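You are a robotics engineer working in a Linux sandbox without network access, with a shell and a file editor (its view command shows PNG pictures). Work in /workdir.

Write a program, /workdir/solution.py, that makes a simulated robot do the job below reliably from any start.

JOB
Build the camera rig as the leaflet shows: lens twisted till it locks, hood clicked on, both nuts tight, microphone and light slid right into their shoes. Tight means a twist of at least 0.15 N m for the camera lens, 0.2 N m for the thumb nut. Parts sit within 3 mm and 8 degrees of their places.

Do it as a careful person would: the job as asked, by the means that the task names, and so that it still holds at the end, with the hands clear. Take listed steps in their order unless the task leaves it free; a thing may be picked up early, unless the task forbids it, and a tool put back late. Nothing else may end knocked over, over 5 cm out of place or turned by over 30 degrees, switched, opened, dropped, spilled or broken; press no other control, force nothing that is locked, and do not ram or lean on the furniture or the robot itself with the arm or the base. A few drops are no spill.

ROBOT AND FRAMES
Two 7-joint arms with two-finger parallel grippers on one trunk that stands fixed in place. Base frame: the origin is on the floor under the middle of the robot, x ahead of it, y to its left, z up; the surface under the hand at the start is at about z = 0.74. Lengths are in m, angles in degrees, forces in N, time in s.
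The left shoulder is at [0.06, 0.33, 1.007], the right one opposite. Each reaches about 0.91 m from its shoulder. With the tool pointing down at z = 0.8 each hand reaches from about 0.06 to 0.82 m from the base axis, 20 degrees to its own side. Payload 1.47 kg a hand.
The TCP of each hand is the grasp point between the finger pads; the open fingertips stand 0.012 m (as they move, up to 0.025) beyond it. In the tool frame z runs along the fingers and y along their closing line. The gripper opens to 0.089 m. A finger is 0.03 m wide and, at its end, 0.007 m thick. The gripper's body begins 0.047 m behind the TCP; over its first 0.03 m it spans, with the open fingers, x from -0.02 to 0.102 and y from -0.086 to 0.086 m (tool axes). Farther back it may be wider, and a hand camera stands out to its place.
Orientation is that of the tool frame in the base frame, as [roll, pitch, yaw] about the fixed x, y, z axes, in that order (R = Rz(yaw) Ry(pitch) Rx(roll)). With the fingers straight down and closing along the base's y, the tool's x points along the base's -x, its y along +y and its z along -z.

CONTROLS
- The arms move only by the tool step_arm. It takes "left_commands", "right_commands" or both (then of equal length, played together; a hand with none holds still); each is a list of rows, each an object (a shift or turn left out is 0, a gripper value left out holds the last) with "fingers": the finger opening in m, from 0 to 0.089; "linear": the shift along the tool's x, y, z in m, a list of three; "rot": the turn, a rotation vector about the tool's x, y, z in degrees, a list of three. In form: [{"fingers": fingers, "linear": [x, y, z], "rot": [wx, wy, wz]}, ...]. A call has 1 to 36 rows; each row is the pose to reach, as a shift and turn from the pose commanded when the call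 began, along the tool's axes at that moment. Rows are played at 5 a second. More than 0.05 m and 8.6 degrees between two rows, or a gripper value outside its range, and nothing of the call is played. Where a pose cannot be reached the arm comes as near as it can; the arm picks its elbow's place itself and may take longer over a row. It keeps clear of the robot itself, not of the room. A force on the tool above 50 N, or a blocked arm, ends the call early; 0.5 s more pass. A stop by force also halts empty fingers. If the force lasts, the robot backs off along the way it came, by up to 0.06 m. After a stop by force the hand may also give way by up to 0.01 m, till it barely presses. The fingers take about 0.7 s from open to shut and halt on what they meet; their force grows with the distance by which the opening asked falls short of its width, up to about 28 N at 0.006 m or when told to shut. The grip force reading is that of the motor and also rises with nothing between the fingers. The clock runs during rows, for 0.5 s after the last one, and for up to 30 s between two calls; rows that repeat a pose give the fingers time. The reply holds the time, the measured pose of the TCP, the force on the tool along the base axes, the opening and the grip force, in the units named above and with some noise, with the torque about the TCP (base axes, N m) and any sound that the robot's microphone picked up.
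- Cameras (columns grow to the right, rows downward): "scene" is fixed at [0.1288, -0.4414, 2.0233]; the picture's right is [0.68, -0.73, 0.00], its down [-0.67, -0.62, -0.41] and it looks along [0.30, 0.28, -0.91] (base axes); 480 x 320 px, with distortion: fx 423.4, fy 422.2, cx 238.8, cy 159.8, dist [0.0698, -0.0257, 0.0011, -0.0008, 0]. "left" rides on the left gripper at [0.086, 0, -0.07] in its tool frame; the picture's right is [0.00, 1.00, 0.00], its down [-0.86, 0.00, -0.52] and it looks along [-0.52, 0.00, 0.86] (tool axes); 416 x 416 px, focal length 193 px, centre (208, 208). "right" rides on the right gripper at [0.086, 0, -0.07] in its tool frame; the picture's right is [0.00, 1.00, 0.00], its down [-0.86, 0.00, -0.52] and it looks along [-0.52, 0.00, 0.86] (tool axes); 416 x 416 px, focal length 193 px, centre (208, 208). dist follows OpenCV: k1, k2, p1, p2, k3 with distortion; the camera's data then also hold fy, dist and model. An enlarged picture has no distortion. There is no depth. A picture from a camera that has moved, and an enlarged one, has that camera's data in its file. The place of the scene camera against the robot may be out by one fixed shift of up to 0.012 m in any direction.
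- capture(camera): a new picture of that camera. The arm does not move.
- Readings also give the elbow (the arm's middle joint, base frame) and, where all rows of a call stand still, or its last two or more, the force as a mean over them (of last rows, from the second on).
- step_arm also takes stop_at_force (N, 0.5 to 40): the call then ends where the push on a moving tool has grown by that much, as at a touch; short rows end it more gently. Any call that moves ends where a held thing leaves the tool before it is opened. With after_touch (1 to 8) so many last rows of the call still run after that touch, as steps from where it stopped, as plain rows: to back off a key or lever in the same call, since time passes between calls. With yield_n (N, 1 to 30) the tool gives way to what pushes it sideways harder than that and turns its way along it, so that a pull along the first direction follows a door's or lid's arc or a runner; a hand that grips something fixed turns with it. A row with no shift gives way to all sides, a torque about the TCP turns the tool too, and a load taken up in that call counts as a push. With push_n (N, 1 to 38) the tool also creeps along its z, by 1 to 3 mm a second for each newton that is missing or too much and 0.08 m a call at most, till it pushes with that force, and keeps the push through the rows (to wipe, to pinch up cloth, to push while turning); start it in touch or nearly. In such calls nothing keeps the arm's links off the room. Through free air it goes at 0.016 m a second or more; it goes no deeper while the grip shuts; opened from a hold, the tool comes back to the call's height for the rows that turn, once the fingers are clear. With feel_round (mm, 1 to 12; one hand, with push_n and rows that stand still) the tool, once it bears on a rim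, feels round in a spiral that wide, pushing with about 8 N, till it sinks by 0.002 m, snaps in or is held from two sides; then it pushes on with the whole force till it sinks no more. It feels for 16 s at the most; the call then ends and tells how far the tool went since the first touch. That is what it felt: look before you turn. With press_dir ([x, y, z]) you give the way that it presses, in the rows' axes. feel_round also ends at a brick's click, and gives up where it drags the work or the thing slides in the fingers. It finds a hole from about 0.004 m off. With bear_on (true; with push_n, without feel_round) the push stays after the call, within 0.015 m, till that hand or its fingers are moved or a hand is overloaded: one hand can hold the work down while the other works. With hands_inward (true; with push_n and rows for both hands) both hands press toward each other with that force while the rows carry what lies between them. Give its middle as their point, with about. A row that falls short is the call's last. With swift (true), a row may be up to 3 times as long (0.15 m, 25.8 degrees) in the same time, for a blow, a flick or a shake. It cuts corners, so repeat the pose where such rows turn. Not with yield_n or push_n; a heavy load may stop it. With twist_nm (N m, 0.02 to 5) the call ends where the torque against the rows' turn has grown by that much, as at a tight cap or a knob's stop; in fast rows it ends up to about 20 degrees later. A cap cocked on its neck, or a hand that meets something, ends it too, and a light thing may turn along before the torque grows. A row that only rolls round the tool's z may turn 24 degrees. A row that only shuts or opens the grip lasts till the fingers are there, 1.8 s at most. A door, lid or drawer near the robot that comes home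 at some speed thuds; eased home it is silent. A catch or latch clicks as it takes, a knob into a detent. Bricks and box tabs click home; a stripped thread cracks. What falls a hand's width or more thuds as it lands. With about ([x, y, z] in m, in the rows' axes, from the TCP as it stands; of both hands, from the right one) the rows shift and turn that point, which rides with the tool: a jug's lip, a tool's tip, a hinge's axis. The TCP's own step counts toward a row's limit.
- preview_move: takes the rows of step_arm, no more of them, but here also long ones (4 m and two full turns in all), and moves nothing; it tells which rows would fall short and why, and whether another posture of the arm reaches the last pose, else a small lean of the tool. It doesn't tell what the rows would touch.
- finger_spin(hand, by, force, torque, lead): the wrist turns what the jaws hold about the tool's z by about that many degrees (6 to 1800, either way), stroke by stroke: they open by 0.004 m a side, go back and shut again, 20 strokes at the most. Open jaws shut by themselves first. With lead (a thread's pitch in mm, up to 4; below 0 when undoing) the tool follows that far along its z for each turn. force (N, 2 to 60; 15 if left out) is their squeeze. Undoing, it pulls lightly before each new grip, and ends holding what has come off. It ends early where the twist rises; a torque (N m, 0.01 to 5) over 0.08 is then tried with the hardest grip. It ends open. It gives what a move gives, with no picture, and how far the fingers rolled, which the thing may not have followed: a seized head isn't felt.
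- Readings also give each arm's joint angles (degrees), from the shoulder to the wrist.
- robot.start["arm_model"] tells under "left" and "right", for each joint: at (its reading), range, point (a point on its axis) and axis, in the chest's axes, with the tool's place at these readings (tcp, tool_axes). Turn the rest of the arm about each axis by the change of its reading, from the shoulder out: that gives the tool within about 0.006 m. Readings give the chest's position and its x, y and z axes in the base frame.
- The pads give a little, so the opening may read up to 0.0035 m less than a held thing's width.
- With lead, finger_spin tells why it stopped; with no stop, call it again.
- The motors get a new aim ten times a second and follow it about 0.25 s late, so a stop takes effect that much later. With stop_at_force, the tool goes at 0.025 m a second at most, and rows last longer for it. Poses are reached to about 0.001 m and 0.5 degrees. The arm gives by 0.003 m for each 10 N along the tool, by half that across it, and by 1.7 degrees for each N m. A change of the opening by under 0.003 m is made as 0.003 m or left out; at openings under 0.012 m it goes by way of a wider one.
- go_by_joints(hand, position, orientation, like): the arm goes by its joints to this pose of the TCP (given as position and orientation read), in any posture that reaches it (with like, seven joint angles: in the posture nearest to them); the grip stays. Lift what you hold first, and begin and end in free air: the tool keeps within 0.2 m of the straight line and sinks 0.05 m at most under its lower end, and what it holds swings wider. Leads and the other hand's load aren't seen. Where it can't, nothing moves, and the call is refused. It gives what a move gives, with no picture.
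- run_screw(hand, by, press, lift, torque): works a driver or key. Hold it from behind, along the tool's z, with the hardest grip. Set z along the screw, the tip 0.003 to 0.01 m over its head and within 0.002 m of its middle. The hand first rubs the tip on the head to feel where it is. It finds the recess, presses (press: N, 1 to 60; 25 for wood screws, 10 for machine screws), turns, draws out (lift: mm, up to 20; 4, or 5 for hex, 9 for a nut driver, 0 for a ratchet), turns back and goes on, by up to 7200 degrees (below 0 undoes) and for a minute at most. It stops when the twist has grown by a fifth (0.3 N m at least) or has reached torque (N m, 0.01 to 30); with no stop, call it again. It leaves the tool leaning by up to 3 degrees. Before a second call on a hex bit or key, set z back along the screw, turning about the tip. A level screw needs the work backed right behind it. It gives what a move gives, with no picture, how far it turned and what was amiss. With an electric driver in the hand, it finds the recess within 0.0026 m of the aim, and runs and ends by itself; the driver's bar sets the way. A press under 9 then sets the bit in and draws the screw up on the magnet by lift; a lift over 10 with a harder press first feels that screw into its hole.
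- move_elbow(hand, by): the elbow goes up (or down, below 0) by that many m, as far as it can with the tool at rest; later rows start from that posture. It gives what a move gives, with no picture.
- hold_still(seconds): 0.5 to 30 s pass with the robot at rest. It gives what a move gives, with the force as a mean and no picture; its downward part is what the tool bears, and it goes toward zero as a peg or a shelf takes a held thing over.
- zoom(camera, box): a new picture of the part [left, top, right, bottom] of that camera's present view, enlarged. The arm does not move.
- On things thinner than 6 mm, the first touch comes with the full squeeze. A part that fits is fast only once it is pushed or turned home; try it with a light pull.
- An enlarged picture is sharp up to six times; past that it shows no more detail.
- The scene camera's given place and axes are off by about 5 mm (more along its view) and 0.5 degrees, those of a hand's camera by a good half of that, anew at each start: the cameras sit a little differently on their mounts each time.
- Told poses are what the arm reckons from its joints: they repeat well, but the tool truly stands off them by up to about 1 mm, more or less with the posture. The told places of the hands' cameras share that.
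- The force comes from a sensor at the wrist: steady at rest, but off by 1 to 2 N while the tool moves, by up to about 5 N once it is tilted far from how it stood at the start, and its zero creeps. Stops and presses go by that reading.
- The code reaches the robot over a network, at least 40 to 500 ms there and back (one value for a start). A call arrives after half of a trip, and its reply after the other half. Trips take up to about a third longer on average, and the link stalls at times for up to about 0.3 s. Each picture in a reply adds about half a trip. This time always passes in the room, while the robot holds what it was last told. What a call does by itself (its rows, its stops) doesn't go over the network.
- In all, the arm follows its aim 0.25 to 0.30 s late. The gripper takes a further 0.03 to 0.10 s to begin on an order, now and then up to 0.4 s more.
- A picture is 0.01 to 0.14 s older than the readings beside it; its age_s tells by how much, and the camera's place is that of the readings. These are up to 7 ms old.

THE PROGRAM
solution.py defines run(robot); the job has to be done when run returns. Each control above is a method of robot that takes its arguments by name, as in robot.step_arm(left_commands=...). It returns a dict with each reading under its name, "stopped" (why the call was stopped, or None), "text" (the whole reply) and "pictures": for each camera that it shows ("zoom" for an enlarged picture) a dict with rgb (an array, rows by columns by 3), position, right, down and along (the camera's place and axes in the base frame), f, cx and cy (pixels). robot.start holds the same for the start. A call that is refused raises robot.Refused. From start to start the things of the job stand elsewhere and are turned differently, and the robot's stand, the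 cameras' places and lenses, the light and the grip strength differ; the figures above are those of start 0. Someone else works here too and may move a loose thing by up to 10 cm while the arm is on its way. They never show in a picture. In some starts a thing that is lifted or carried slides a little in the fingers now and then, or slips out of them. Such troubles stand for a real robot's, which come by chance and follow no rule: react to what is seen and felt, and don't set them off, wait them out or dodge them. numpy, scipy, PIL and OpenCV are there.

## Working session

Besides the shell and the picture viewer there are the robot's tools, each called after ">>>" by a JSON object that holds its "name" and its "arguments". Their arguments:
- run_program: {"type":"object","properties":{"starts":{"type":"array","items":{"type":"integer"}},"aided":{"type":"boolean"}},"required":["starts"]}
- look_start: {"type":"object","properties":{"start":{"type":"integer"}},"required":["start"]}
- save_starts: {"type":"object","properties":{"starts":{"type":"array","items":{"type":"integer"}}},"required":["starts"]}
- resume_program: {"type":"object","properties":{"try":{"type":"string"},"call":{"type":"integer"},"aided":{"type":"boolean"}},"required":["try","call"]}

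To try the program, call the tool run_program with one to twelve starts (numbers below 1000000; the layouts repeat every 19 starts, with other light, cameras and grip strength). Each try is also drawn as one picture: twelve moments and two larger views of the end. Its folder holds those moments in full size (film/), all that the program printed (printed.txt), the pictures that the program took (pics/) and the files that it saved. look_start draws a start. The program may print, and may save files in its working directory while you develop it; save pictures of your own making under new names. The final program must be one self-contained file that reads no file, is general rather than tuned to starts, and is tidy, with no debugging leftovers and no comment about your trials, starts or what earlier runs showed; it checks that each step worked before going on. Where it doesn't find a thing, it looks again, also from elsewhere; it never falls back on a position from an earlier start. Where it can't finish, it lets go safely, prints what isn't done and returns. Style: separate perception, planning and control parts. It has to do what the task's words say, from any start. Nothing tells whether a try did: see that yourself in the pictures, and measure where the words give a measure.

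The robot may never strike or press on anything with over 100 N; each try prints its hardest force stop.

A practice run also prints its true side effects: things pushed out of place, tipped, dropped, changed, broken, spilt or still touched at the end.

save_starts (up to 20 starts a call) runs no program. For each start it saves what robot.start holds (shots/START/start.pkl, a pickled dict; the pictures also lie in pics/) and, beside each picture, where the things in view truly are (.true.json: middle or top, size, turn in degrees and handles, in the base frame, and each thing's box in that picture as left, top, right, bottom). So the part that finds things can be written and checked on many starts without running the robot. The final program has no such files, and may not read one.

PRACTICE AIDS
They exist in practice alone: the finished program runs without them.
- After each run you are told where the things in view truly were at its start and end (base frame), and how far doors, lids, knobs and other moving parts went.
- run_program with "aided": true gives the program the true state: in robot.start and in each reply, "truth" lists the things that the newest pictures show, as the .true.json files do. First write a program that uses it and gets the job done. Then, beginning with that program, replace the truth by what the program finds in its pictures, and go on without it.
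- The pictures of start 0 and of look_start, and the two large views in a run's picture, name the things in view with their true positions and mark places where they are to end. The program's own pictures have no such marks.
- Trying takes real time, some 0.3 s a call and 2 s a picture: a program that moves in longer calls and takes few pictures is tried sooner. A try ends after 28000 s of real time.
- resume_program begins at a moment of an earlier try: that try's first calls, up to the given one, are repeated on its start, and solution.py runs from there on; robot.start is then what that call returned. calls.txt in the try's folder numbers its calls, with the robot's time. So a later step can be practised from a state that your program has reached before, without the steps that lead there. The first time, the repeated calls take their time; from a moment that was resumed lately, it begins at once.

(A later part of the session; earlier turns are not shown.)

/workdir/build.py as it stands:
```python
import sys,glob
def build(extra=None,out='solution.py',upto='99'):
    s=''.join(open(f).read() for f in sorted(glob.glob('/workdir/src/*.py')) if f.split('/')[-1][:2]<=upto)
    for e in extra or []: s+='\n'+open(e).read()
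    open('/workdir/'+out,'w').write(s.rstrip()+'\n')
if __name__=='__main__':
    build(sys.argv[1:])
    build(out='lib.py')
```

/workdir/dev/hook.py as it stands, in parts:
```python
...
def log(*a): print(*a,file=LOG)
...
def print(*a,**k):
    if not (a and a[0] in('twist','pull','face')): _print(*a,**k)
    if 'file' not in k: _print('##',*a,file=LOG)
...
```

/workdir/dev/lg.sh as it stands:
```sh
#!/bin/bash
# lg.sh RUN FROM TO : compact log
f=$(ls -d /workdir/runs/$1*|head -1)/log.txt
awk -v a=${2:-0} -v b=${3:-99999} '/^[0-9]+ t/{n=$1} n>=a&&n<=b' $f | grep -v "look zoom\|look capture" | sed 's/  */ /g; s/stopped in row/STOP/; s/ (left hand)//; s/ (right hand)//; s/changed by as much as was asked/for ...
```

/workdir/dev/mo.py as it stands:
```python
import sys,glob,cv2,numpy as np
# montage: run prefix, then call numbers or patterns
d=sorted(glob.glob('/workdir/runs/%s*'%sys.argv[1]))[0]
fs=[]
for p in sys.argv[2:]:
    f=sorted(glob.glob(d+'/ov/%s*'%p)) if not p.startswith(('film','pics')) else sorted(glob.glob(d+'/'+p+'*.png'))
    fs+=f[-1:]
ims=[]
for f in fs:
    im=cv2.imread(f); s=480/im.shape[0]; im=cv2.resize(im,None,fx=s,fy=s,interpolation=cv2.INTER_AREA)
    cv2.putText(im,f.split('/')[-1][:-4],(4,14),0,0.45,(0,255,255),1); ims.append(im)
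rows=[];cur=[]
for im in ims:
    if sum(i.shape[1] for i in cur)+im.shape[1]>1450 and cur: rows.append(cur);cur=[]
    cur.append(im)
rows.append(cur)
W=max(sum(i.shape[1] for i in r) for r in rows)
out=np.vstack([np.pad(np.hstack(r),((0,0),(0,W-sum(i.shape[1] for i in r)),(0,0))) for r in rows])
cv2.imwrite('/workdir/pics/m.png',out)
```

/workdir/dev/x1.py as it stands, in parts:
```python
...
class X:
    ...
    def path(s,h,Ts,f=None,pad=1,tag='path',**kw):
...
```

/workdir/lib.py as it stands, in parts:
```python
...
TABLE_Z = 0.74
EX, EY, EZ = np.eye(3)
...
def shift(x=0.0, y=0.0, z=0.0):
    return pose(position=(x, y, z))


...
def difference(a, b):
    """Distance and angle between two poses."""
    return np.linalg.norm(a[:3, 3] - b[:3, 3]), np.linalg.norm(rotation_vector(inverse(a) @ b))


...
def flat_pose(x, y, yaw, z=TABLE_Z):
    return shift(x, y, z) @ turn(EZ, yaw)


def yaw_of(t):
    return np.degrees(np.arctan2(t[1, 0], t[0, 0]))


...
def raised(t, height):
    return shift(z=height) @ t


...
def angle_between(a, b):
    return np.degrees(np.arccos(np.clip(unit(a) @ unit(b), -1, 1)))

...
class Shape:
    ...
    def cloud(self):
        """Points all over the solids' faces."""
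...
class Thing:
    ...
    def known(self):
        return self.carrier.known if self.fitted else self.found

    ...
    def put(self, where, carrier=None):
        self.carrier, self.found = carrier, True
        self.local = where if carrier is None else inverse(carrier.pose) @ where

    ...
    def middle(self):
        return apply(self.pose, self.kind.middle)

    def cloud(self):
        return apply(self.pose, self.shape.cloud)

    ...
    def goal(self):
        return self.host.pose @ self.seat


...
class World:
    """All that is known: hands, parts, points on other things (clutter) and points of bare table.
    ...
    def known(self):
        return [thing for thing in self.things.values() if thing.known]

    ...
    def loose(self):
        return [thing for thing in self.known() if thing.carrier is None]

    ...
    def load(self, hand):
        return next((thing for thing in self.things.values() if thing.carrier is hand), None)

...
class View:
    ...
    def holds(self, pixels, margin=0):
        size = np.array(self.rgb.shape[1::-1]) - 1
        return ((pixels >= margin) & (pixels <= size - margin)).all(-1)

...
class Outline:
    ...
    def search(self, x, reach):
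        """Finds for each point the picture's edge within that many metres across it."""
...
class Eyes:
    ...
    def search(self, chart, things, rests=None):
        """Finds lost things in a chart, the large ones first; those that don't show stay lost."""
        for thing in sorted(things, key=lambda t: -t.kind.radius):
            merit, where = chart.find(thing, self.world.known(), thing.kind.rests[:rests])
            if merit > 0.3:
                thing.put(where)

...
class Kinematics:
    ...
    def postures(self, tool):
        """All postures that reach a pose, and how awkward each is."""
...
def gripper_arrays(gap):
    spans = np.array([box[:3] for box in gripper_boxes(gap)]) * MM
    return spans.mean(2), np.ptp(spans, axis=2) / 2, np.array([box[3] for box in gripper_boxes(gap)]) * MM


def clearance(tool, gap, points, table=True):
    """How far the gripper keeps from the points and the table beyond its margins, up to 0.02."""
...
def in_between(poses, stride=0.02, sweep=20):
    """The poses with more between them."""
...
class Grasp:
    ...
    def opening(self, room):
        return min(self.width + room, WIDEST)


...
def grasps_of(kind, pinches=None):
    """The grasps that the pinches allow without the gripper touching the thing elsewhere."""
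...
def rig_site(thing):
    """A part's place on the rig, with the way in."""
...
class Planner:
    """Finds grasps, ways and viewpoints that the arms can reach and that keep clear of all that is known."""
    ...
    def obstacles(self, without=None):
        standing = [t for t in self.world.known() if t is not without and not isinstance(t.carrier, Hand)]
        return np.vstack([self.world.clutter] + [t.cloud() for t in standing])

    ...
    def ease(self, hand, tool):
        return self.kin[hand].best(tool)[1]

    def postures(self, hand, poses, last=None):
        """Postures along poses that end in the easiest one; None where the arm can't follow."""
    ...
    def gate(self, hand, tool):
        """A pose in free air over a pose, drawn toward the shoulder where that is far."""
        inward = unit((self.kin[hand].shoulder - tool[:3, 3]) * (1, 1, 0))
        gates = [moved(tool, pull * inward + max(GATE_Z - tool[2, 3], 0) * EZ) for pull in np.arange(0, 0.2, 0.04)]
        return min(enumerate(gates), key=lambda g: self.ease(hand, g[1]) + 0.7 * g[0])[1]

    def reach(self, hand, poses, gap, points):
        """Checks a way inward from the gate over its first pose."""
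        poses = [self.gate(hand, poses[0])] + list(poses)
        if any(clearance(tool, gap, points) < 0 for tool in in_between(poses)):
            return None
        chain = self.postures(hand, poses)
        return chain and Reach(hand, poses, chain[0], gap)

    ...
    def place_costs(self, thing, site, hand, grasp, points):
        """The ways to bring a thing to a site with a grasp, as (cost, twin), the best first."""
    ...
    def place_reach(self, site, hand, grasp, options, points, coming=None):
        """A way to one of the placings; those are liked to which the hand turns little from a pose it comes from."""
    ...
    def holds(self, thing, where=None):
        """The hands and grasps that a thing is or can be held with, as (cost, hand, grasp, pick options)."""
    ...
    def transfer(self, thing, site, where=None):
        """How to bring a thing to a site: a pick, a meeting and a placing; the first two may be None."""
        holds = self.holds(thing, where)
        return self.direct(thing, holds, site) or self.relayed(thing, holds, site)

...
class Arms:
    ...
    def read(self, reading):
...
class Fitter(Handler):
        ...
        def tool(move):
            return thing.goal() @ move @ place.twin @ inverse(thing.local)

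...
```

```bash
cd /workdir && cat > dev/st.py <<'E'
import sys,glob,pickle,time
sys.path.insert(0,'/workdir')
from build import build; build(out='lib.py')
from lib import *
np.set_printoptions(precision=1,suppress=True,linewidth=200)
def state(run,k,things=None):
    d=glob.glob(f'/workdir/runs/{run}*')[0]
    st=pickle.load(open(f'{d}/state{k:02d}.pkl','rb')); W=World()
    W.clutter,W.bare=st['clutter'],st['bare']
    P=Planner(W,st['start'])
    for h,v in zip(W.hands,st['hands']):
        h.aim,h.mount,h.flaw=v; h.joints=P.homes[h].joints; h.pose=h.aim=P.homes[h].poses[0]; h.gap=0.088
    for n,(c,l,f,w) in (things or st['things']).items():
        t=W.things[n]; t.carrier=W.things.get(c) or {h.name:h for h in W.hands}.get(c); t.local,t.found,t.width=l,f,w
        if t.fitted: t.local=t.seat
    return W,P
def desc(r): return 'NONE' if not r else '>'.join('%s%.0f'%(x.hand.name[0],angle_between(x.poses[-1][:3,2],-EZ)) for x in (r[0],r[2]) if x)
E
cat > /tmp/a.py <<'E'
import sys; sys.path.insert(0,'/workdir/dev')
from st import *
W,P=state('039_start6',4)
t=W.things['lens']; site=rig_site(t)
for u in W.loose(): print(u.name,u.middle()*1000, round(yaw_of(u.pose)))
points=P.obstacles(t)
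for hand in W.hands:
    for g in grasps_of(t.kind):
        o=P.place_costs(t,site,hand,g,points)
        if o: print(hand.name,'angle %.0f'%angle_between(g.tool[:3,2],-EZ),g.tool[:3,3]*1000,[(round(c,1),round(yaw_of(tw))) for c,tw in o],bool(P.place_reach(site,hand,g,o,points)))
h=P.holds(t)
print([(round(c,1),hd.name,round(angle_between(g.tool[:3,2],-EZ))) for c,hd,g,o in h])
t0=time.time(); print(desc(P.transfer(t,site)),time.time()-t0)
E
python3 /tmp/a.py
```

```text
base [680.2 -39.7 792.5] -93
lens [489.6 -83.4 762.3] 0
hood [ 561.9 -170.1  750.4] 0
left grip [776.7 135.2 776.3] 0
right grip [437.2  -2.4 775.6] 0
bar [793.8 -33.4 760.9] -95
left nut [678.6 182.4 746.5] 0
right nut [542.8 150.7 746.5] 0
microphone [430.2 177.8 757.9] -78
light [ 584.2 -301.3  769.3] -65
filter [ 695.8 -314.9  773.7] 77
left angle 30 [ 5.   0.  35.6] [(np.float64(2.0), 90)] False
left angle 30 [ 7.5  0.  39.9] [(np.float64(2.2), 90)] False
left angle 45 [ 7.  0. 34.] [(np.float64(1.0), 90), (np.float64(2.5), 120)] True
left angle 45 [10.5  0.  37.5] [(np.float64(1.0), 90), (np.float64(2.5), 120)] True
left angle 60 [ 8.6  0.  32. ] [(np.float64(0.5), 90), (np.float64(1.2), 120)] True
left angle 60 [12.9  0.  34.5] [(np.float64(0.4), 90), (np.float64(1.2), 120)] True
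left angle 60 [ 8.6  0.  32. ] [(np.float64(0.5), 90), (np.float64(1.9), 120)] False
left angle 60 [12.9  0.  34.5] [(np.float64(0.4), 90), (np.float64(1.9), 120)] False
left angle 75 [ 9.6  0.  29.6] [(np.float64(0.4), 120), (np.float64(1.5), 90)] True
left angle 75 [14.4  0.  30.9] [(np.float64(0.4), 120), (np.float64(1.2), 90)] True
left angle 75 [ 9.6  0.  29.6] [(np.float64(0.6), 120), (np.float64(1.5), 90)] True
left angle 75 [14.4  0.  30.9] [(np.float64(0.6), 120), (np.float64(1.2), 90)] True
left angle 90 [ 9.9  0.  27. ] [(np.float64(0.9), 120)] True
left angle 90 [14.9  0.  27. ] [(np.float64(0.3), 120)] True
left angle 90 [ 9.9  0.  27. ] [(np.float64(1.6), 120)] True
left angle 90 [14.9  0.  27. ] [(np.float64(1.0), 120)] True
right angle 30 [ 5.   0.  35.6] [(np.float64(3.9), 90)] False
right angle 30 [ 7.5  0.  39.9] [(np.float64(4.1), 90)] False
right angle 45 [ 7.  0. 34.] [(np.float64(1.4), 120), (np.float64(3.3), 90)] True
right angle 45 [10.5  0.  37.5] [(np.float64(1.4), 120), (np.float64(3.4), 90)] True
right angle 60 [ 8.6  0.  32. ] [(np.float64(0.8), 120), (np.float64(1.3), 90)] True
right angle 60 [12.9  0.  34.5] [(np.float64(0.7), 120), (np.float64(1.2), 90)] True
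right angle 60 [ 8.6  0.  32. ] [(np.float64(1.3), 90), (np.float64(1.4), 120)] False
right angle 60 [12.9  0.  34.5] [(np.float64(1.2), 90), (np.float64(1.4), 120)] False
right angle 75 [ 9.6  0.  29.6] [(np.float64(0.4), 120), (np.float64(0.8), 90)] True
right angle 75 [14.4  0.  30.9] [(np.float64(0.4), 120), (np.float64(0.4), 90)] True
right angle 75 [ 9.6  0.  29.6] [(np.float64(0.4), 120), (np.float64(0.8), 90)] True
right angle 75 [14.4  0.  30.9] [(np.float64(0.4), 120), (np.float64(0.4), 90)] True
right angle 90 [ 9.9  0.  27. ] [(np.float64(1.0), 120), (np.float64(1.1), 90)] True
right angle 90 [14.9  0.  27. ] [(np.float64(0.5), 120), (np.float64(0.7), 90)] True
right angle 90 [ 9.9  0.  27. ] [(np.float64(1.0), 120), (np.float64(1.6), 90)] True
right angle 90 [14.9  0.  27. ] [(np.float64(0.5), 120), (np.float64(1.2), 90)] True
[(np.float64(0.0), 'left', 0), (np.float64(0.0), 'left', 0), (np.float64(0.0), 'right', 0), (np.float64(0.0), 'right', 0), (np.float64(0.1), 'left', 15), (np.float64(0.1), 'left', 15), (np.float64(0.1), 'right', 15), (np.float64(0.1), 'right', 15), (np.float64(0.2), 'right', 30), (np.float64(0.2), 'right', 30), (np.float64(0.2), 'left', 30), (np.float64(0.3), 'left', 30), (np.float64(0.5), 'right', 45), (np.float64(0.5), 'left', 45), (np.float64(0.5), 'left', 0), (np.float64(0.5), 'left', 0), (np.float64(0.5), 'right', 0), (np.float64(0.5), 'right', 0), (np.float64(0.6), 'left', 15), (np.float64(0.6), 'left', 15), (np.float64(0.6), 'right', 15), (np.float64(0.6), 'right', 15), (np.float64(0.7), 'right', 30), (np.float64(0.7), 'right', 30), (np.float64(0.7), 'left', 30), (np.float64(0.8), 'left', 30), (np.float64(1.0), 'right', 45), (np.float64(1.0), 'left', 45), (np.float64(1.1), 'left', 60), (np.float64(1.3), 'right', 60), (np.float64(1.6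), 'left', 60), (np.float64(1.8), 'right', 60)]
NONE 2.8365795612335205
```

```bash
cd /workdir && cat > /tmp/a.py <<'E'
import sys; sys.path.insert(0,'/workdir/dev')
from st import *
W,P=state('039_start6',4)
t=W.things['lens']; site=rig_site(t)
points=P.obstacles(t)
for xy in (None,(450,-97),(481,80)):
  if xy: t.put(flat_pose(xy[0]/1000,xy[1]/1000,0))
  print(xy)
  for c,hand,g,picks in P.holds(t):
    o=P.place_costs(t,site,hand,g,points)
    if not o: continue
    pl=P.place_reach(site,hand,g,o,points)
    if not pl: continue
    out=[]
    for cc,tool,gap in sorted(picks, key=lambda o: o[0] + difference(o[1], pl.poses[1])[1] / 90):
        poses=[P.gate(hand,tool@shift(z=-0.085)),tool@shift(z=-0.085),tool]
        cl=min(clearance(x,gap,points) for x in in_between(poses))
        out.append('%.1f h%d cl%.0f %s %s'%(cc,np.degrees(np.arctan2(tool[1,2],tool[0,2])),cl*1000,bool(P.postures(hand,poses)),bool(P.reach(hand, [raised(tool, 0.09), tool], g.opening(0.003), points))))
    print(hand.name,round(angle_between(g.tool[:3,2],-EZ)),g.tool[:3,3]*1000,out)
  print(desc(P.transfer(t,site)))
E
python3 /tmp/a.py | cut -c1-260
```

```text
None
NONE
(450, -97)
right 45 [10.5  0.  37.5] ['1.9 h180 cl-6 True True', '2.0 h120 cl0 True True', '2.3 h89 cl0 False True', '2.8 h0 cl0 True True', '2.8 h59 cl0 True True', '4.1 h30 cl0 True True']
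left 45 [10.5  0.  37.5] ['2.0 h59 cl0 True True', '2.1 h30 cl0 True True', '2.4 h0 cl0 True True']
l45>l57
(481, 80)
left 45 [10.5  0.  37.5] ['1.9 h180 cl-6 False True', '1.9 h149 cl-6 False True', '1.9 h-150 cl0 True True', '2.0 h-120 cl0 True True', '3.8 h-29 cl0 True True']
right 45 [10.5  0.  37.5] ['2.0 h149 cl-6 True True', '2.1 h-29 cl0 True True']
l45>l57
```

```bash
cd /workdir && for f in runs/03[89]*/log.txt; do echo $f $(grep -h "plan lens\|plan hood" $f | sed "s/array//g; s/'//g; s/  */ /g; s/tcp, //g" | head -3| cut -c1-150); done
```

```text
runs/038_start1/log.txt plan lens [(left, tilt 45, ([ 7.01, 0. , 34.01]), gap 72), (left, tilt 57, ([ 7.01, 0. , 34.01]), gap 63)] False plan hood [(left, tilt 30, ([ 7.59, 0. , 27.14]), gap 76), (left, tilt 64, ([ 7.59, 0. , 27.14]), gap 67)] False
runs/038_start5/log.txt
runs/038_start7/log.txt plan lens [(left, tilt 45, ([ 7.01, 0. , 34.01]), gap 72), (left, tilt 57, ([ 7.01, 0. , 34.01]), gap 63)] False plan hood [(left, tilt 30, ([ 7.59, 0. , 27.14]), gap 76), (left, tilt 64, ([ 7.59, 0. , 27.14]), gap 67)] False
runs/038_start8/log.txt plan lens [(left, tilt 45, ([ 7.01, 0. , 34.01]), gap 72), (left, tilt 57, ([ 7.01, 0. , 34.01]), gap 63)] False plan hood [(right, tilt 30, ([ 7.59, 0. , 27.14]), gap 76), (right, tilt 60, ([ 7.59, 0. , 27.14]), gap 67)] False
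runs/039_start10/log.txt plan lens [(left, tilt 45, ([ 7.01, 0. , 34.01]), gap 72), (left, tilt 57, ([ 7.01, 0. , 34.01]), gap 63)] False plan hood [(right, tilt 30, ([ 7.59, 0. , 27.14]), gap 76), (right, tilt 60, ([ 7.59, 0. , 27.14]), gap 67)] False
runs/039_start11/log.txt plan lens [(right, tilt 45, ([10.54, 0. , 37.54]), gap 72), (right, tilt 57, ([10.54, 0. , 37.54]), gap 63)] False plan hood [(left, tilt 30, ([ 7.59, 0. , 27.14]), gap 76), (left, tilt 64, ([ 7.59, 0. , 27.14]), gap 67)] False
runs/039_start12/log.txt plan lens [(left, tilt 45, ([ 7.01, 0. , 34.01]), gap 72), (left, tilt 57, ([ 7.01, 0. , 34.01]), gap 63)] False plan hood [(left, tilt 30, ([ 7.59, 0. , 27.14]), gap 76), (left, tilt 64, ([ 7.59, 0. , 27.14]), gap 67)] False
runs/039_start13/log.txt plan lens [(left, tilt 45, ([ 7.01, 0. , 34.01]), gap 72), (left, tilt 57, ([ 7.01, 0. , 34.01]), gap 63)] False plan hood [(left, tilt 30, ([ 7.59, 0. , 27.14]), gap 76), (left, tilt 60, ([ 7.59, 0. , 27.14]), gap 67)] False
runs/039_start14/log.txt plan lens [(left, tilt 60, ([ 8.58, 0. , 31.95]), gap 72), (left, tilt 48, ([ 8.58, 0. , 31.95]), gap 63)] False plan hood [(left, tilt 30, ([ 7.59, 0. , 27.14]), gap 76), (left, tilt 64, ([ 7.59, 0. , 27.14]), gap 67)] False
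runs/039_start15/log.txt plan lens [(left, tilt 45, ([ 7.01, 0. , 34.01]), gap 72), (left, tilt 57, ([ 7.01, 0. , 34.01]), gap 63)] False plan hood [(left, tilt 30, ([ 7.59, 0. , 27.14]), gap 76), (left, tilt 64, ([ 7.59, 0. , 27.14]), gap 67)] False
runs/039_start2/log.txt plan lens [(left, tilt 60, ([ 8.58, 0. , 31.95]), gap 72), (left, tilt 48, ([ 8.58, 0. , 31.95]), gap 63)] False plan hood [(left, tilt 30, ([ 7.59, 0. , 27.14]), gap 76), (left, tilt 64, ([ 7.59, 0. , 27.14]), gap 67)] False
runs/039_start3/log.txt plan lens [(left, tilt 60, ([ 8.58, 0. , 31.95]), gap 72), (left, tilt 49, ([ 8.58, 0. , 31.95]), gap 63)] False plan hood [(left, tilt 30, ([ 7.59, 0. , 27.14]), gap 76), (left, tilt 64, ([ 7.59, 0. , 27.14]), gap 67)] False
runs/039_start4/log.txt plan lens [(left, tilt 45, ([ 7.01, 0. , 34.01]), gap 72), (left, tilt 57, ([ 7.01, 0. , 34.01]), gap 63)] False plan hood [(left, tilt 30, ([ 7.59, 0. , 27.14]), gap 76), (left, tilt 64, ([ 7.59, 0. , 27.14]), gap 67)] False
runs/039_start6/log.txt plan lens None None plan lens None None plan lens None None
runs/039_start8/log.txt plan lens [(left, tilt 45, ([ 7.01, 0. , 34.01]), gap 72), (left, tilt 57, ([ 7.01, 0. , 34.01]), gap 63)] False plan lens [(left, tilt 60, ([ 8.58, 0. , 31.95]), gap 72), (left, tilt 48, ([ 8.58, 0. , 31.95]), gap 63)] False plan hood [(right, tilt 30, ([ 7.59, 0. , 27.14]), gap 76), (right, tilt 60, ([ 7.59, 0. , 27.14]), gap 67)] False
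runs/039_start9/log.txt plan lens [(left, tilt 45, ([ 7.01, 0. , 34.01]), gap 72), (left, tilt 46, ([ 7.01, 0. , 34.01]), gap 63)] False plan hood [(left, tilt 15, ([ 3.15, 0. , 25.76]), gap 76), (left, tilt 75, ([ 3.15, 0. , 25.76]), gap 67)] False
```

```bash
cd /workdir && cat > /tmp/a.py <<'E'
import sys; sys.path.insert(0,'/workdir/dev')
from st import *
W,P=state('039_start6',4)
for name in ('lens','hood'):
  t=W.things[name]; site=rig_site(t)
  if name=='hood': W.things['lens'].put(W.things['lens'].goal(),W.things['camera'])
  points=P.obstacles(t)
  def tab(tool,gap):
    middle, half, margin = gripper_arrays(round(gap, 3))
    up = tool[2, :3] * (1, -np.sign(tool[2, 1]), 1)
    v=(tool[2, 3] + middle @ up - half @ np.abs(up) - 1.5 * margin - TABLE_Z)*1000
    return '%.1f(box %d)'%(v.min(),v.argmin())
  for g in grasps_of(t.kind):
    print(name,round(angle_between(g.tool[:3,2],-EZ)),'cam up' if g.tool[2,0]>0 else 'cam down',g.tool[:3,3]*1000,tab(flat_pose(0,0,0)@g.tool,0.072),[[round(c,1) for c,_ in P.place_costs(t,site,h,g,points)][:1] for h in W.hands])
E
python3 /tmp/a.py | cut -c1-260 | sed 's/np.float64//g' | grep -v " 1[0-9][0-9] cam"
```

```text
lens 0 cam down [ 0.   0.  36.9] 17.6(box 1) [[], []]
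lens 0 cam down [ 0.   0.  41.9] 22.6(box 1) [[], []]
lens 0 cam down [ 0.   0.  36.9] 17.6(box 1) [[], []]
lens 0 cam down [ 0.   0.  41.9] 22.6(box 1) [[], []]
lens 15 cam down [ 2.6  0.  36.6] 14.5(box 1) [[], []]
lens 15 cam down [ 3.9  0.  41.4] 19.3(box 1) [[], []]
lens 15 cam up [ 2.6  0.  36.6] 14.5(box 1) [[], []]
lens 15 cam up [ 3.9  0.  41.4] 19.3(box 1) [[], []]
lens 30 cam down [ 5.   0.  35.6] 12.1(box 1) [[(2.0)], [(3.9)]]
lens 30 cam down [ 7.5  0.  39.9] 16.5(box 1) [[(2.2)], [(4.1)]]
lens 30 cam up [ 5.   0.  35.6] 12.1(box 1) [[], []]
lens 30 cam up [ 7.5  0.  39.9] 16.5(box 1) [[], []]
lens 45 cam down [ 7.  0. 34.] -3.3(box 9) [[(1.0)], [(1.4)]]
lens 45 cam down [10.5  0.  37.5] 0.3(box 9) [[(1.0)], [(1.4)]]
lens 45 cam up [ 7.  0. 34.] 10.7(box 0) [[], []]
lens 45 cam up [10.5  0.  37.5] 14.2(box 0) [[], []]
lens 60 cam down [ 8.6  0.  32. ] -35.8(box 9) [[(0.5)], [(0.8)]]
lens 60 cam down [12.9  0.  34.5] -33.3(box 9) [[(0.4)], [(0.7)]]
lens 60 cam up [ 8.6  0.  32. ] 9.2(box 0) [[(0.5)], [(1.3)]]
lens 60 cam up [12.9  0.  34.5] 11.7(box 0) [[(0.4)], [(1.2)]]
lens 75 cam down [ 9.6  0.  29.6] -64.7(box 9) [[(0.4)], [(0.4)]]
lens 75 cam down [14.4  0.  30.9] -63.4(box 9) [[(0.4)], [(0.4)]]
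lens 75 cam up [ 9.6  0.  29.6] -12.8(box 8) [[(0.6)], [(0.4)]]
lens 75 cam up [14.4  0.  30.9] -11.5(box 8) [[(0.6)], [(0.4)]]
lens 90 cam down [ 9.9  0.  27. ] -88.0(box 9) [[(0.9)], [(1.0)]]
lens 90 cam down [14.9  0.  27. ] -88.0(box 9) [[(0.3)], [(0.5)]]
lens 90 cam up [ 9.9  0.  27. ] -39.0(box 8) [[(1.6)], [(1.0)]]
lens 90 cam up [14.9  0.  27. ] -39.0(box 8) [[(1.0)], [(0.5)]]
hood 0 cam down [ 0.   0.  26.2] 6.8(box 1) [[(0.0)], [(0.0)]]
hood 0 cam down [ 0.   0.  29.2] 9.8(box 1) [[(0.0)], [(0.0)]]
hood 0 cam down [ 0.   0.  32.7] 13.3(box 1) [[(0.0)], [(0.0)]]
hood 0 cam down [ 0.   0.  26.2] 6.8(box 1) [[(0.0)], [(0.0)]]
hood 0 cam down [ 0.   0.  29.2] 9.8(box 1) [[(0.0)], [(0.0)]]
hood 0 cam down [ 0.   0.  32.7] 13.3(box 1) [[(0.0)], [(0.0)]]
hood 15 cam down [ 3.1  0.  25.8] 3.7(box 1) [[(0.1)], [(0.1)]]
hood 15 cam down [ 3.9  0.  28.7] 6.6(box 1) [[(0.1)], [(0.1)]]
hood 15 cam down [ 4.8  0.  32. ] 9.9(box 1) [[(0.1)], [(0.1)]]
hood 15 cam up [ 3.1  0.  25.8] 3.7(box 1) [[(0.1)], [(0.1)]]
hood 15 cam up [ 3.9  0.  28.7] 6.6(box 1) [[(0.1)], [(0.1)]]
hood 15 cam up [ 4.8  0.  32. ] 9.9(box 1) [[(0.1)], [(0.1)]]
hood 30 cam down [ 6.1  0.  24.5] 1.1(box 1) [[(0.3)], [(0.2)]]
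hood 30 cam down [ 7.6  0.  27.1] 3.7(box 1) [[(0.3)], [(0.2)]]
hood 30 cam down [ 9.3  0.  30.2] 6.7(box 1) [[(0.3)], [(0.2)]]
hood 30 cam up [ 6.1  0.  24.5] 1.1(box 1) [[(0.2)], [(0.2)]]
hood 30 cam up [ 7.6  0.  27.1] 3.7(box 1) [[(0.2)], [(0.2)]]
hood 30 cam up [ 9.3  0.  30.2] 6.7(box 1) [[(0.2)], [(0.2)]]
hood 45 cam down [ 8.6  0.  22.6] -14.7(box 9) [[(0.6)], [(0.5)]]
hood 45 cam down [10.7  0.  24.7] -12.6(box 9) [[(0.6)], [(0.5)]]
hood 45 cam down [13.2  0.  27.2] -10.1(box 9) [[(0.6)], [(0.5)]]
hood 45 cam up [ 8.6  0.  22.6] -0.7(box 0) [[(0.5)], [(0.5)]]
hood 45 cam up [10.7  0.  24.7] 1.4(box 0) [[(0.5)], [(0.5)]]
hood 45 cam up [13.2  0.  27.2] 3.9(box 0) [[(0.5)], [(0.5)]]
hood 60 cam down [10.5  0.  20.1] -47.7(box 9) [[], []]
hood 60 cam down [13.1  0.  21.6] -46.2(box 9) [[], []]
hood 60 cam down [16.2  0.  23.3] -44.5(box 9) [[], []]
hood 60 cam up [10.5  0.  20.1] -2.7(box 0) [[(1.0)], [(0.9)]]
hood 60 cam up [13.1  0.  21.6] -1.2(box 0) [[(1.0)], [(0.9)]]
hood 60 cam up [16.2  0.  23.3] 0.6(box 0) [[(1.1)], [(0.9)]]
hood 75 cam down [11.8  0.  17.1] -77.2(box 9) [[], []]
hood 75 cam down [14.7  0.  17.9] -76.4(box 9) [[], []]
hood 75 cam down [18.   0.  18.8] -75.5(box 9) [[], []]
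hood 75 cam up [11.8  0.  17.1] -25.2(box 8) [[(1.5)], [(2.4)]]
hood 75 cam up [14.7  0.  17.9] -24.4(box 8) [[(1.5)], [(2.4)]]
hood 75 cam up [18.   0.  18.8] -23.5(box 8) [[(1.5)], [(2.5)]]
hood 90 cam down [12.2  0.  14. ] -101.0(box 9) [[], []]
hood 90 cam down [15.2  0.  14. ] -101.0(box 9) [[], []]
hood 90 cam down [18.7  0.  14. ] -101.0(box 9) [[], []]
hood 90 cam up [12.2  0.  14. ] -52.0(box 8) [[], []]
hood 90 cam up [15.2  0.  14. ] -52.0(box 8) [[], []]
hood 90 cam up [18.7  0.  14. ] -52.0(box 8) [[], []]
```

```bash
cd /workdir && cat > /tmp/a.py <<'E'
import sys; sys.path.insert(0,'/workdir/dev')
from st import *
W,P=state('039_start6',4)
t=W.things['lens']; site=rig_site(t)
for g in grasps_of(t.kind):
  a=round(angle_between(g.tool[:3,2],-EZ))
  if a in(45,60) and g.tool[2,0]>0:
    for tw in t.kind.twins:
        if round(yaw_of(tw)) not in (60,90,120,150): continue
        tools=site.tools(g,tw); gap=g.opening(0.009)
        o={u.name:min(clearance(x,gap,u.cloud(),False) for x in in_between(tools))*1000 for u in W.known() if u is not t}
        o['clutter']=min(clearance(x,gap,W.clutter,False) for x in tools)*1000
        o['table']=min(clearance(x,gap,np.zeros((0,3))) for x in tools)*1000
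        print(a,g.tool[:3,3]*1000,round(yaw_of(tw)),{k:round(float(v),1) for k,v in o.items() if v<5},[round(float(max(P.ease(h,x) for x in tools)),1) for h in W.hands])
E
python3 /tmp/a.py | cut -c1-260 | sed 's/np.float64//g'
```

```text
45 [ 7.  0. 34.] 60 {'base': 0.2, 'hood': 1.3, 'right grip': -6.0, 'table': -22.7} [0.4, 2.1]
45 [ 7.  0. 34.] 90 {'right grip': -6.0} [0.6, 2.9]
45 [ 7.  0. 34.] 120 {'right grip': -6.0} [1.5, 0.8]
45 [ 7.  0. 34.] 150 {'base': 0.8, 'right grip': -6.0, 'table': -11.9} [3.1, 0.4]
45 [10.5  0.  37.5] 60 {'base': 2.6, 'hood': 1.3, 'right grip': -6.0, 'table': -21.5} [0.4, 2.1]
45 [10.5  0.  37.5] 90 {'right grip': -6.0} [0.6, 2.9]
45 [10.5  0.  37.5] 120 {'right grip': -6.0} [1.5, 0.8]
45 [10.5  0.  37.5] 150 {'base': 4.7, 'right grip': -6.0, 'table': -10.1} [3.1, 0.4]
60 [ 8.6  0.  32. ] 60 {'base': -1.0, 'hood': -3.4, 'table': -19.3} [inf, 1.1]
60 [ 8.6  0.  32. ] 90 {'right grip': -3.5} [0.2, 1.0]
60 [ 8.6  0.  32. ] 120 {'right grip': -6.0} [0.9, 0.4]
60 [ 8.6  0.  32. ] 150 {'base': 0.0, 'right grip': -6.0, 'table': -6.7} [1.1, 0.3]
60 [12.9  0.  34.5] 60 {'base': 0.9, 'hood': -5.0, 'table': -17.8} [inf, 1.1]
60 [12.9  0.  34.5] 90 {'right grip': -3.5} [0.2, 1.0]
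60 [12.9  0.  34.5] 120 {'right grip': -6.0} [0.9, 0.3]
60 [12.9  0.  34.5] 150 {'base': 3.1, 'right grip': -6.0, 'table': -4.6} [1.1, 0.3]
```

```bash
cd /workdir && grep -n "STATE 12" runs/039_start13/log.txt; W=190 dev/lg.sh 039_start13 470 530 | grep -v "travel\|low way\|preview"
```

```text
657:STATE 12 call 485
 locate_rig base moved 0.4 mm 0.0 deg [0.81] err[0.2 0.6 2.4]
 locate_held microphone moved 0.4 mm 0.2 deg [0.83] err[0.9 1.5 1.5]
472 t1213 cpu5.6 slide_in>lined_up>settle r [631.7 -60.2 880.9] F[ 0.8 0.5 -0.5] g25.5 
473 t1214 slide_in>lined_up>settle r [632.9 -60. 881.9] F[ 0.6 0.5 -0.4] g25.5 
474 t1215 slide_in>lined_up>settle r [631.8 -61.3 881.8] F[ 0.9 0.3 -0.2] g25.5 
475 t1216 slide_in>settle r [632.8 -59.8 880.5] F[ 0.8 0.2 -0.3] g25.5 
476 t1217 slide_in>settle r [633. -60.8 880.5] F[ 1. 0.3 -0.3] g25.5 
477 t1218 slide_in>touch {'saf': 2} r [633. -60.7 876.4] F[0.9 0.5 0.4] g25.5 STOP 4: force 
478 t1220 slide_in>nudge r [633. -60.6 876.4] F[0.55 0.19 0.33] g25.5 
479 t1224 slide_in>touch {'saf': 5} r [656.5 -61.5 876.5] F[ 0.6 -0.2 0.3] g25.5 STOP 15: force 
480 t1225 slide_in>shove>nudge r [656.6 -61.7 876.4] F[-4.87 -2.08 3.32] g25.5 
481 t1227 slide_in>relax>nudge r [655.4 -62. 876.5] F[ 0.62 0.45 -1.23] g25.5 
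482 t1228 slide_in>let_go>set_fingers r [655.7 -62. 877.8] F[ 0.59 0.36 -0.48] g34.1 
483 t1230 let_go>back_off>glide r [655.9 -61.9 937.6] F[ 0.7 0.2 -0.2] g34.1 
 locate_rig base moved 0.9 mm 0.1 deg [0.81] err[-0. 0.3 1.6]
 misplacement microphone moved 0.1 mm 0.1 deg [np.float64(0.89), np.float64(0.2), np.float64(1.0)] err[-0.1 1.5 0.8]
STATE 12 call 485
 plan light [('right', 'tilt 0', 'tcp', array([ 0. , 0. , 35.39]), 'gap 88'), ('right', 'tilt 0', 'tcp', array([ 0. , 0. , 35.39]), 'gap 79')] False
490 t1248 pick>enter>glide r [ 559.6 -280.7 860.1] F[ 0.6 0. -0.2] g87.9 
 locate light moved 2.4 mm 0.1 deg [0.82, 0.47] err[1.2 1.4 0.2]
492 t1251 bring>pick>glide r [ 561.6 -281.1 815.2] F[ 0.8 0.4 -0.1] g87.9 
 locate light moved 0.2 mm 0.0 deg [0.81, 0.53] err[1. 1.5 0.3]
494 t1254 pick>close_in>touch {'saf': 6} r [ 562.1 -280.2 775.4] F[1. 0.5 0. ] g87.9 
495 t1256 pick>grip>set_fingers r [ 562.1 -280.2 775.5] F[0.81 0.45 0.16] g69.9 
496 t1258 bring>pick>glide r [ 562.1 -280.5 805.5] F[ 0.8 0.2 -0.8] g69.9 
 locate_held light moved 0.3 mm 0.4 deg [0.8] err[2.7 0.9 0.2]
499 t1263 lined_up>carry>glide r [ 639. -156.4 901.7] F[ 0.6 0.2 -0.5] g69.9 
501 t1268 post_watch>enter>glide l [608.8 -4.7 994.5] F[ 1.4 0.5 -1.1] g87.6 
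 locate_rig base moved 0.7 mm 0.2 deg [0.78] err[0.4 0.4 2. ]
 locate_held light moved 0.5 mm 0.2 deg [0.79] err[1.3 1.1 0.1]
504 t1275 cpu5.8 slide_in>lined_up>glide r [ 639.1 -156.5 902. ] F[ 0.9 0.5 -0.7] g69.9 
505 t1277 slide_in>lined_up>touch {'saf': 4} r [ 639.9 -157.1 876.9] F[ 0.5 0.7 -0.8] g69.9 
 locate_rig base moved 0.3 mm 0.2 deg [0.77] err[0.2 0.3 2.1]
 locate_held light moved 0.3 mm 0.1 deg [0.81] err[1.1 1.1 1.1]
508 t1284 cpu5.6 slide_in>lined_up>settle r [ 639.9 -156.8 877.1] F[ 0.8 0.5 -0.6] g69.9 
509 t1285 slide_in>settle r [ 639.8 -156.8 875.6] F[ 0.8 0.7 -0.6] g69.9 
510 t1286 slide_in>settle r [ 640.8 -156.5 876.5] F[ 1. 0.4 -0.9] g69.9 
511 t1287 slide_in>settle r [ 639.9 -156.9 876.2] F[ 1. 0.3 -0.6] g69.9 
512 t1288 slide_in>touch {'saf': 2} r [ 640.1 -156.9 874.7] F[1. 0.5 0.3] g69.9 STOP 3: force 
513 t1290 slide_in>nudge r [ 640.1 -156.9 874.7] F[1.05 0.3 0.06] g69.9 
514 t1293 slide_in>touch {'saf': 5} r [ 657.7 -157.4 874.5] F[1. 0.6 0. ] g69.9 STOP 12: force 
515 t1294 slide_in>shove>nudge r [ 657.9 -157.4 874.5] F[-1.86 0. 0.59] g69.9 
516 t1296 slide_in>shove>nudge r [ 658.3 -157.5 874.5] F[-4.74 0.41 1.36] g69.9 
517 t1298 slide_in>relax>nudge r [ 658.2 -157.5 874.5] F[ 0.34 0.5 -2.14] g69.9 
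518 t1300 slide_in>touch {'saf': 6} r [ 639.9 -157. 874.5] F[1.5 0.4 1.9] g69.9 
519 t1300 slide_in>settle r [ 639.7 -158.2 875.4] F[ 1. 0.3 -0.9] g69.9 
520 t1302 slide_in>settle r [ 639.6 -158.3 876.5] F[ 0.8 0.6 -0.7] g69.9 
521 t1302 slide_in>settle r [ 640.7 -157.8 876. ] F[ 0.7 0.5 -0.7] g69.9 
522 t1304 slide_in>touch {'saf': 2} r [ 640.6 -157.7 874.5] F[0.9 0.2 0.1] g69.9 STOP 3: force 
523 t1305 slide_in>nudge r [ 640.6 -157.7 874.5] F[0.67 0.3 0.07] g69.9 
524 t1308 slide_in>touch {'saf': 5} r [ 658.9 -158.1 874.4] F[1.5 0.9 0. ] g69.9 STOP 12: force 
525 t1310 slide_in>shove>nudge r [ 659.2 -158.2 874.4] F[-2.67 1.38 0.99] g69.9 
526 t1312 slide_in>shove>nudge r [ 659.9 -158.3 874.4] F[-5.71 0.73 1.58] g69.9 
527 t1313 slide_in>relax>nudge r [ 659.6 -158.3 874.4] F[ 3.18 1.09 -2.2 ] g69.9 
528 t1315 slide_in>relax>nudge r [ 659.6 -158.2 874.4] F[ 0.23 0.74 -0.14] g69.9 
529 t1317 slide_in>touch {'saf': 6} r [ 641.3 -158.2 874.7] F[1.2 0.2 2.5] g69.9 
530 t1318 slide_in>settle r [ 640.1 -154.8 875.4] F[ 0.7 0.4 -0.6] g69.9 
```

```bash
cd /workdir && W=190 dev/lg.sh 039_start13 531 570 | grep -v "travel\|low way\|preview\|settle"; ls runs/039_start13/ov | awk -F_ '$1>495 && $1<570' | tr '\n' ' '; python3 dev/mo.py 039_start13 507 546 550
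```

```text
533 t1321 slide_in>touch {'saf': 2} r [ 640.4 -155. 874.6] F[0.9 0.4 0.3] g69.9 STOP 3: force 
534 t1323 slide_in>nudge r [ 640.4 -155.1 874.6] F[0.72 0.59 0.05] g69.9 
535 t1326 slide_in>touch {'saf': 5} r [ 657.8 -157.3 874.6] F[ 1.3 -1.7 -0.1] g69.9 STOP 11: force 
536 t1327 slide_in>shove>nudge r [ 658. -157.3 874.6] F[-1.48 -2.17 1.06] g69.9 
537 t1329 slide_in>shove>nudge r [ 658.6 -157.3 874.7] F[-4.71 -1.96 1.88] g69.9 
538 t1331 slide_in>relax>nudge r [ 657.9 -157.9 874.4] F[ 2.26 1.6 -2.31] g69.9 
539 t1332 slide_in>relax>nudge r [ 658.1 -158. 874.4] F[-1.81 1.44 -1.82] g69.9 
540 t1334 slide_in>relax>nudge r [ 658.1 -158. 874.4] F[-0.18 1.08 -0.49] g69.9 
541 t1336 slide_in>touch {'saf': 6} r [ 640.3 -155.8 874.3] F[1. 0.9 1.6] g69.9 
542 t1337 slide_in>touch {'saf': 6} r [ 640.6 -156.1 874.2] F[0.6 1.5 3.1] g69.9 
543 t1338 slide_in>let_go>set_fingers r [ 640.5 -156.3 874.2] F[0.73 0.49 0. ] g79.3 
544 t1340 let_go>back_off>glide r [ 639.7 -156.5 932.4] F[ 0.7 0.4 -0.3] g79.3 
545 t1341 lined_up>withdraw>set_fingers r [ 639.7 -156.4 932.4] F[ 0.67 0.43 -0.21] g88.4 
546 t1343 withdraw>back_off>glide r [ 639.4 -155.6 991.9] F[ 0.7 0.3 -0.2] g88.4 
## light: the light did not go into its shoe
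 plan light [('right', 'tilt 0', 'tcp', array([ 0. , 0. , 35.39]), 'gap 88'), ('right', 'tilt 0', 'tcp', array([ 0. , 0. , 35.39]), 'gap 79')] False
549 t1353 pick>enter>glide r [ 639.5 -157.5 957.1] F[ 0.6 0.6 -0.3] g88.4 
 locate light moved 2.6 mm 0.0 deg [0.92, 0.23] err[-0.1 1.3 0.3]
551 t1356 bring>pick>glide r [ 637.3 -156. 911.8] F[ 0.6 0.4 -0.3] g88.4 
 locate light moved 0.3 mm 0.3 deg [0.9, 0.42] err[-0.4 1.5 0.4]
553 t1358 pick>close_in>touch {'saf': 6} r [ 637.4 -155.8 872. ] F[0.4 0.4 0.1] g88.4 
554 t1360 pick>grip>set_fingers r [ 637.4 -155.6 872.3] F[ 0.57 0.56 -0.02] g69.9 
555 t1362 bring>pick>glide r [ 637.1 -155.9 901.9] F[ 0.4 0.4 -0.9] g69.9 
 locate_held light moved 3.7 mm 12.8 deg [0.82] err[-5.2 2. -4.2] TILT 13 true 1
 plan light None None
 STALE light in hand [-5.23 3.04 -4.23] tilt 1
 locate_held light moved 0.2 mm 0.3 deg [0.84] err[-5.2 2.7 -4.2] TILT 14 true 1
559 t1368 set_down>carry>glide r [457.9 -60.7 818.9] F[ 0.9 0.2 -0.2] g69.9 
560 t1371 set_aside>set_down>touch {'saf': np.float64(3.2)} r [458.2 -60.8 777.9] F[1.3 0. 1.3] g69.9 STOP 13: force 
561 t1372 set_down>let_go>set_fingers r [458.2 -60.9 777.8] F[0.95 0.38 0.35] g79.6 
562 t1374 let_go>back_off>glide r [471.6 -60.3 835.8] F[1. 0.3 0.2] g79.6 
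 STALE light [-26. 1. 17.9] tilt 90
 locate light moved 12.9 mm 1.0 deg [0.5, 0.39] err[-15.9 9. 16.9] TILT 0 true 90
 plan light [('right', 'tilt 0', 'tcp', array([ 0. , 0. , 35.39]), 'gap 88'), ('right', 'tilt 0', 'tcp', array([ 0. , 0. , 35.39]), 'gap 79')] False
566 t1383 pick>enter>glide r [460.3 -51.7 859.1] F[ 0.7 0.4 -0.4] g87.6 
 STALE light [-15.85 9. 16.92] tilt 90
 locate light moved 0.0 mm 0.0 deg [0.4, 0.36] err[-15.9 9. 16.9] TILT 0 true 90
## light: the light is not where it was
568 t1384 recover>withdraw>set_fingers r [460.4 -51.8 859.3] F[ 0.84 0.35 -0.2 ] g87.6 
569 t1386 withdraw>back_off>glide r [459.7 -51.7 919.7] F[ 0.9 0.7 -0.5] g87.6 
570 t1388 recover>rise r [ 460.1 -52. 1000.5] F[ 0.8 0.4 -0.4] g87.6 
497_locate_held_light.jpg 503_locate_held_light.jpg 507_locate_held_light.jpg 550_locate_light.jpg 552_locate_light.jpg 556_locate_held_light.jpg 557_locate_held_light.jpg 563_locate_light.jpg 567_locate_light.jpg 
```

```bash
cd /workdir && python3 dev/mo.py 039_start13 507 550 552 556
```

```text
(no output)
```

View /workdir/pics/m.png

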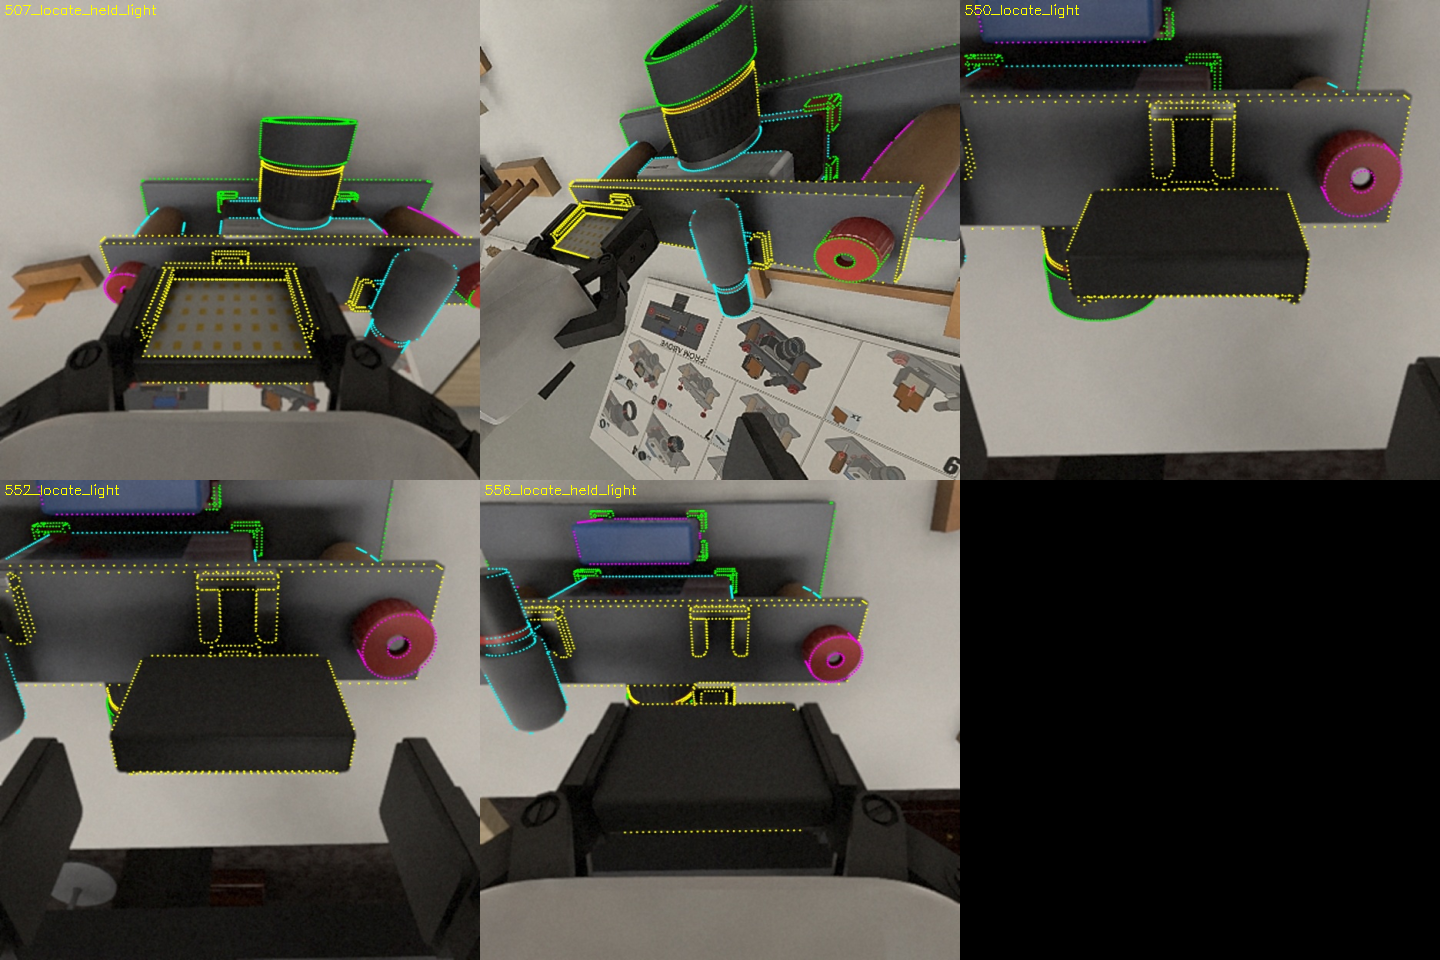

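```bash
cd /workdir && for r in 038_start1 039_start3 039_start4 039_start8 039_start9 039_start10 039_start11 039_start12 039_start14 039_start15; do echo == $r; python3 - <<E
import re
L=open('/workdir/runs/$r/log.txt').read().split('\n')
import numpy as np
prev=None;out=''
for l in L:
    if re.search('plan (micro|light)',l): out+='\n  '+l.split()[1]+' '+' '.join(re.findall(r"tilt \d+|gap \d+",l)[-2:])+' '+re.findall(r'array\((.*?)\)',l+'array()')[0].replace(' ','')
    m=re.match(r'(\d+) t\d+ (cpu\S+ )?(\S+) (.*?)[lr] \[(.*?)\] F\[(.*?)\]',l)
    if not m: continue
    p=np.array(m[5].split(),float); F=np.array(m[6].split(),float)
    if m[3].endswith('slide_in>touch') or m[3]=='slide_in>touch':
        if "force': 2}" in l: out+=' | %s dz %.1f'%(m[1],(p-prev)[2])
        if "force': 5}" in l: out+=' go %.1f z%+.1f'%(np.linalg.norm((p-prev)[:2]),(p-prev)[2])
    prev=p
print(out[1:])
E
done
```

```text
== 038_start1
  microphone tilt 0 gap 35 [0.,-6.,39.11] | 436 dz -3.7 go 7.4 z-0.1 | 458 dz -2.7 go 23.8 z-0.1
  light tilt 0 gap 25 [0.,3.6,62.95] | 495 dz -3.0 go 24.1 z-0.1
== 039_start3
  microphone tilt 0 gap 35 [0.,-6.,39.11] | 432 dz -4.1 go 24.8 z-0.2
  light tilt 0 gap 79 [0.,0.,35.39] | 469 dz -2.7 go 24.7 z+0.0
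== 039_start4
  microphone tilt 0 gap 35 [0.,-6.,39.11] | 396 dz -2.9 go 23.4 z-0.2
  light tilt 0 gap 79 [0.,0.,35.39] | 430 dz -4.6 go 24.2 z+0.2
== 039_start8
  microphone tilt 0 gap 35 [0.,-6.,39.11] | 424 dz -4.1 go 23.6 z-0.1
  light tilt 0 gap 79 [0.,0.,35.39] | 462 dz -5.5 go 25.2 z-0.1 | 473 dz -4.8 go 24.9 z+0.0
== 039_start9
  microphone tilt 1 gap 35 [0.,-6.,39.11] | 437 dz -4.1 go 25.7 z+0.2 | 447 dz -4.2 go 25.2 z+0.0 | 457 dz -2.9 go 6.8 z+0.1
  microphone tilt 0 gap 35 [0.,-6.,39.11] | 509 dz -3.2 go 26.0 z+0.3 | 517 dz -4.0 go 25.6 z-0.1 | 528 dz -4.1 go 9.7 z+0.2
  microphone tilt 0 gap 35 [0.,-6.,39.11] | 577 dz -4.3 go 25.5 z+0.2
  light tilt 0 gap 79 [0.,0.,35.39] | 615 dz -3.7 go 25.9 z+0.2 | 624 dz -3.3 go 25.3 z-0.1
== 039_start10
  microphone tilt 0 gap 35 [0.,-6.,39.11] | 395 dz -3.4 go 24.4 z-0.1
  light tilt 15 gap 79 [0.,3.73,43.9] | 434 dz -4.3 go 23.6 z-0.1
== 039_start11
  microphone tilt 15 gap 35 [0.,-10.09,38.57] | 527 dz -4.0 go 23.4 z+0.0
  light tilt 15 gap 79 [0.,-3.73,43.9] | 563 dz -3.0 go 23.9 z+0.2
== 039_start12
  microphone tilt 0 gap 35 [0.,-6.,39.11] | 459 dz -4.2 go 22.9 z-0.2
  light tilt 0 gap 79 [0.,0.,35.39] | 497 dz -4.0 go 24.3 z-0.2
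== 039_start14
  microphone tilt 0 gap 35 [0.,-6.,39.11] | 444 dz -3.6 go 5.9 z-0.1
  light tilt 0 gap 79 [0.,0.,35.39] | 493 dz -3.8 go 22.6 z-0.1
== 039_start15
  microphone tilt 0 gap 35 [0.,-6.,39.11] | 398 dz -2.4 go 24.0 z-0.1
  light tilt 0 gap 79 [0.,0.,35.39] | 432 dz -3.5 go 24.6 z+0.0
```

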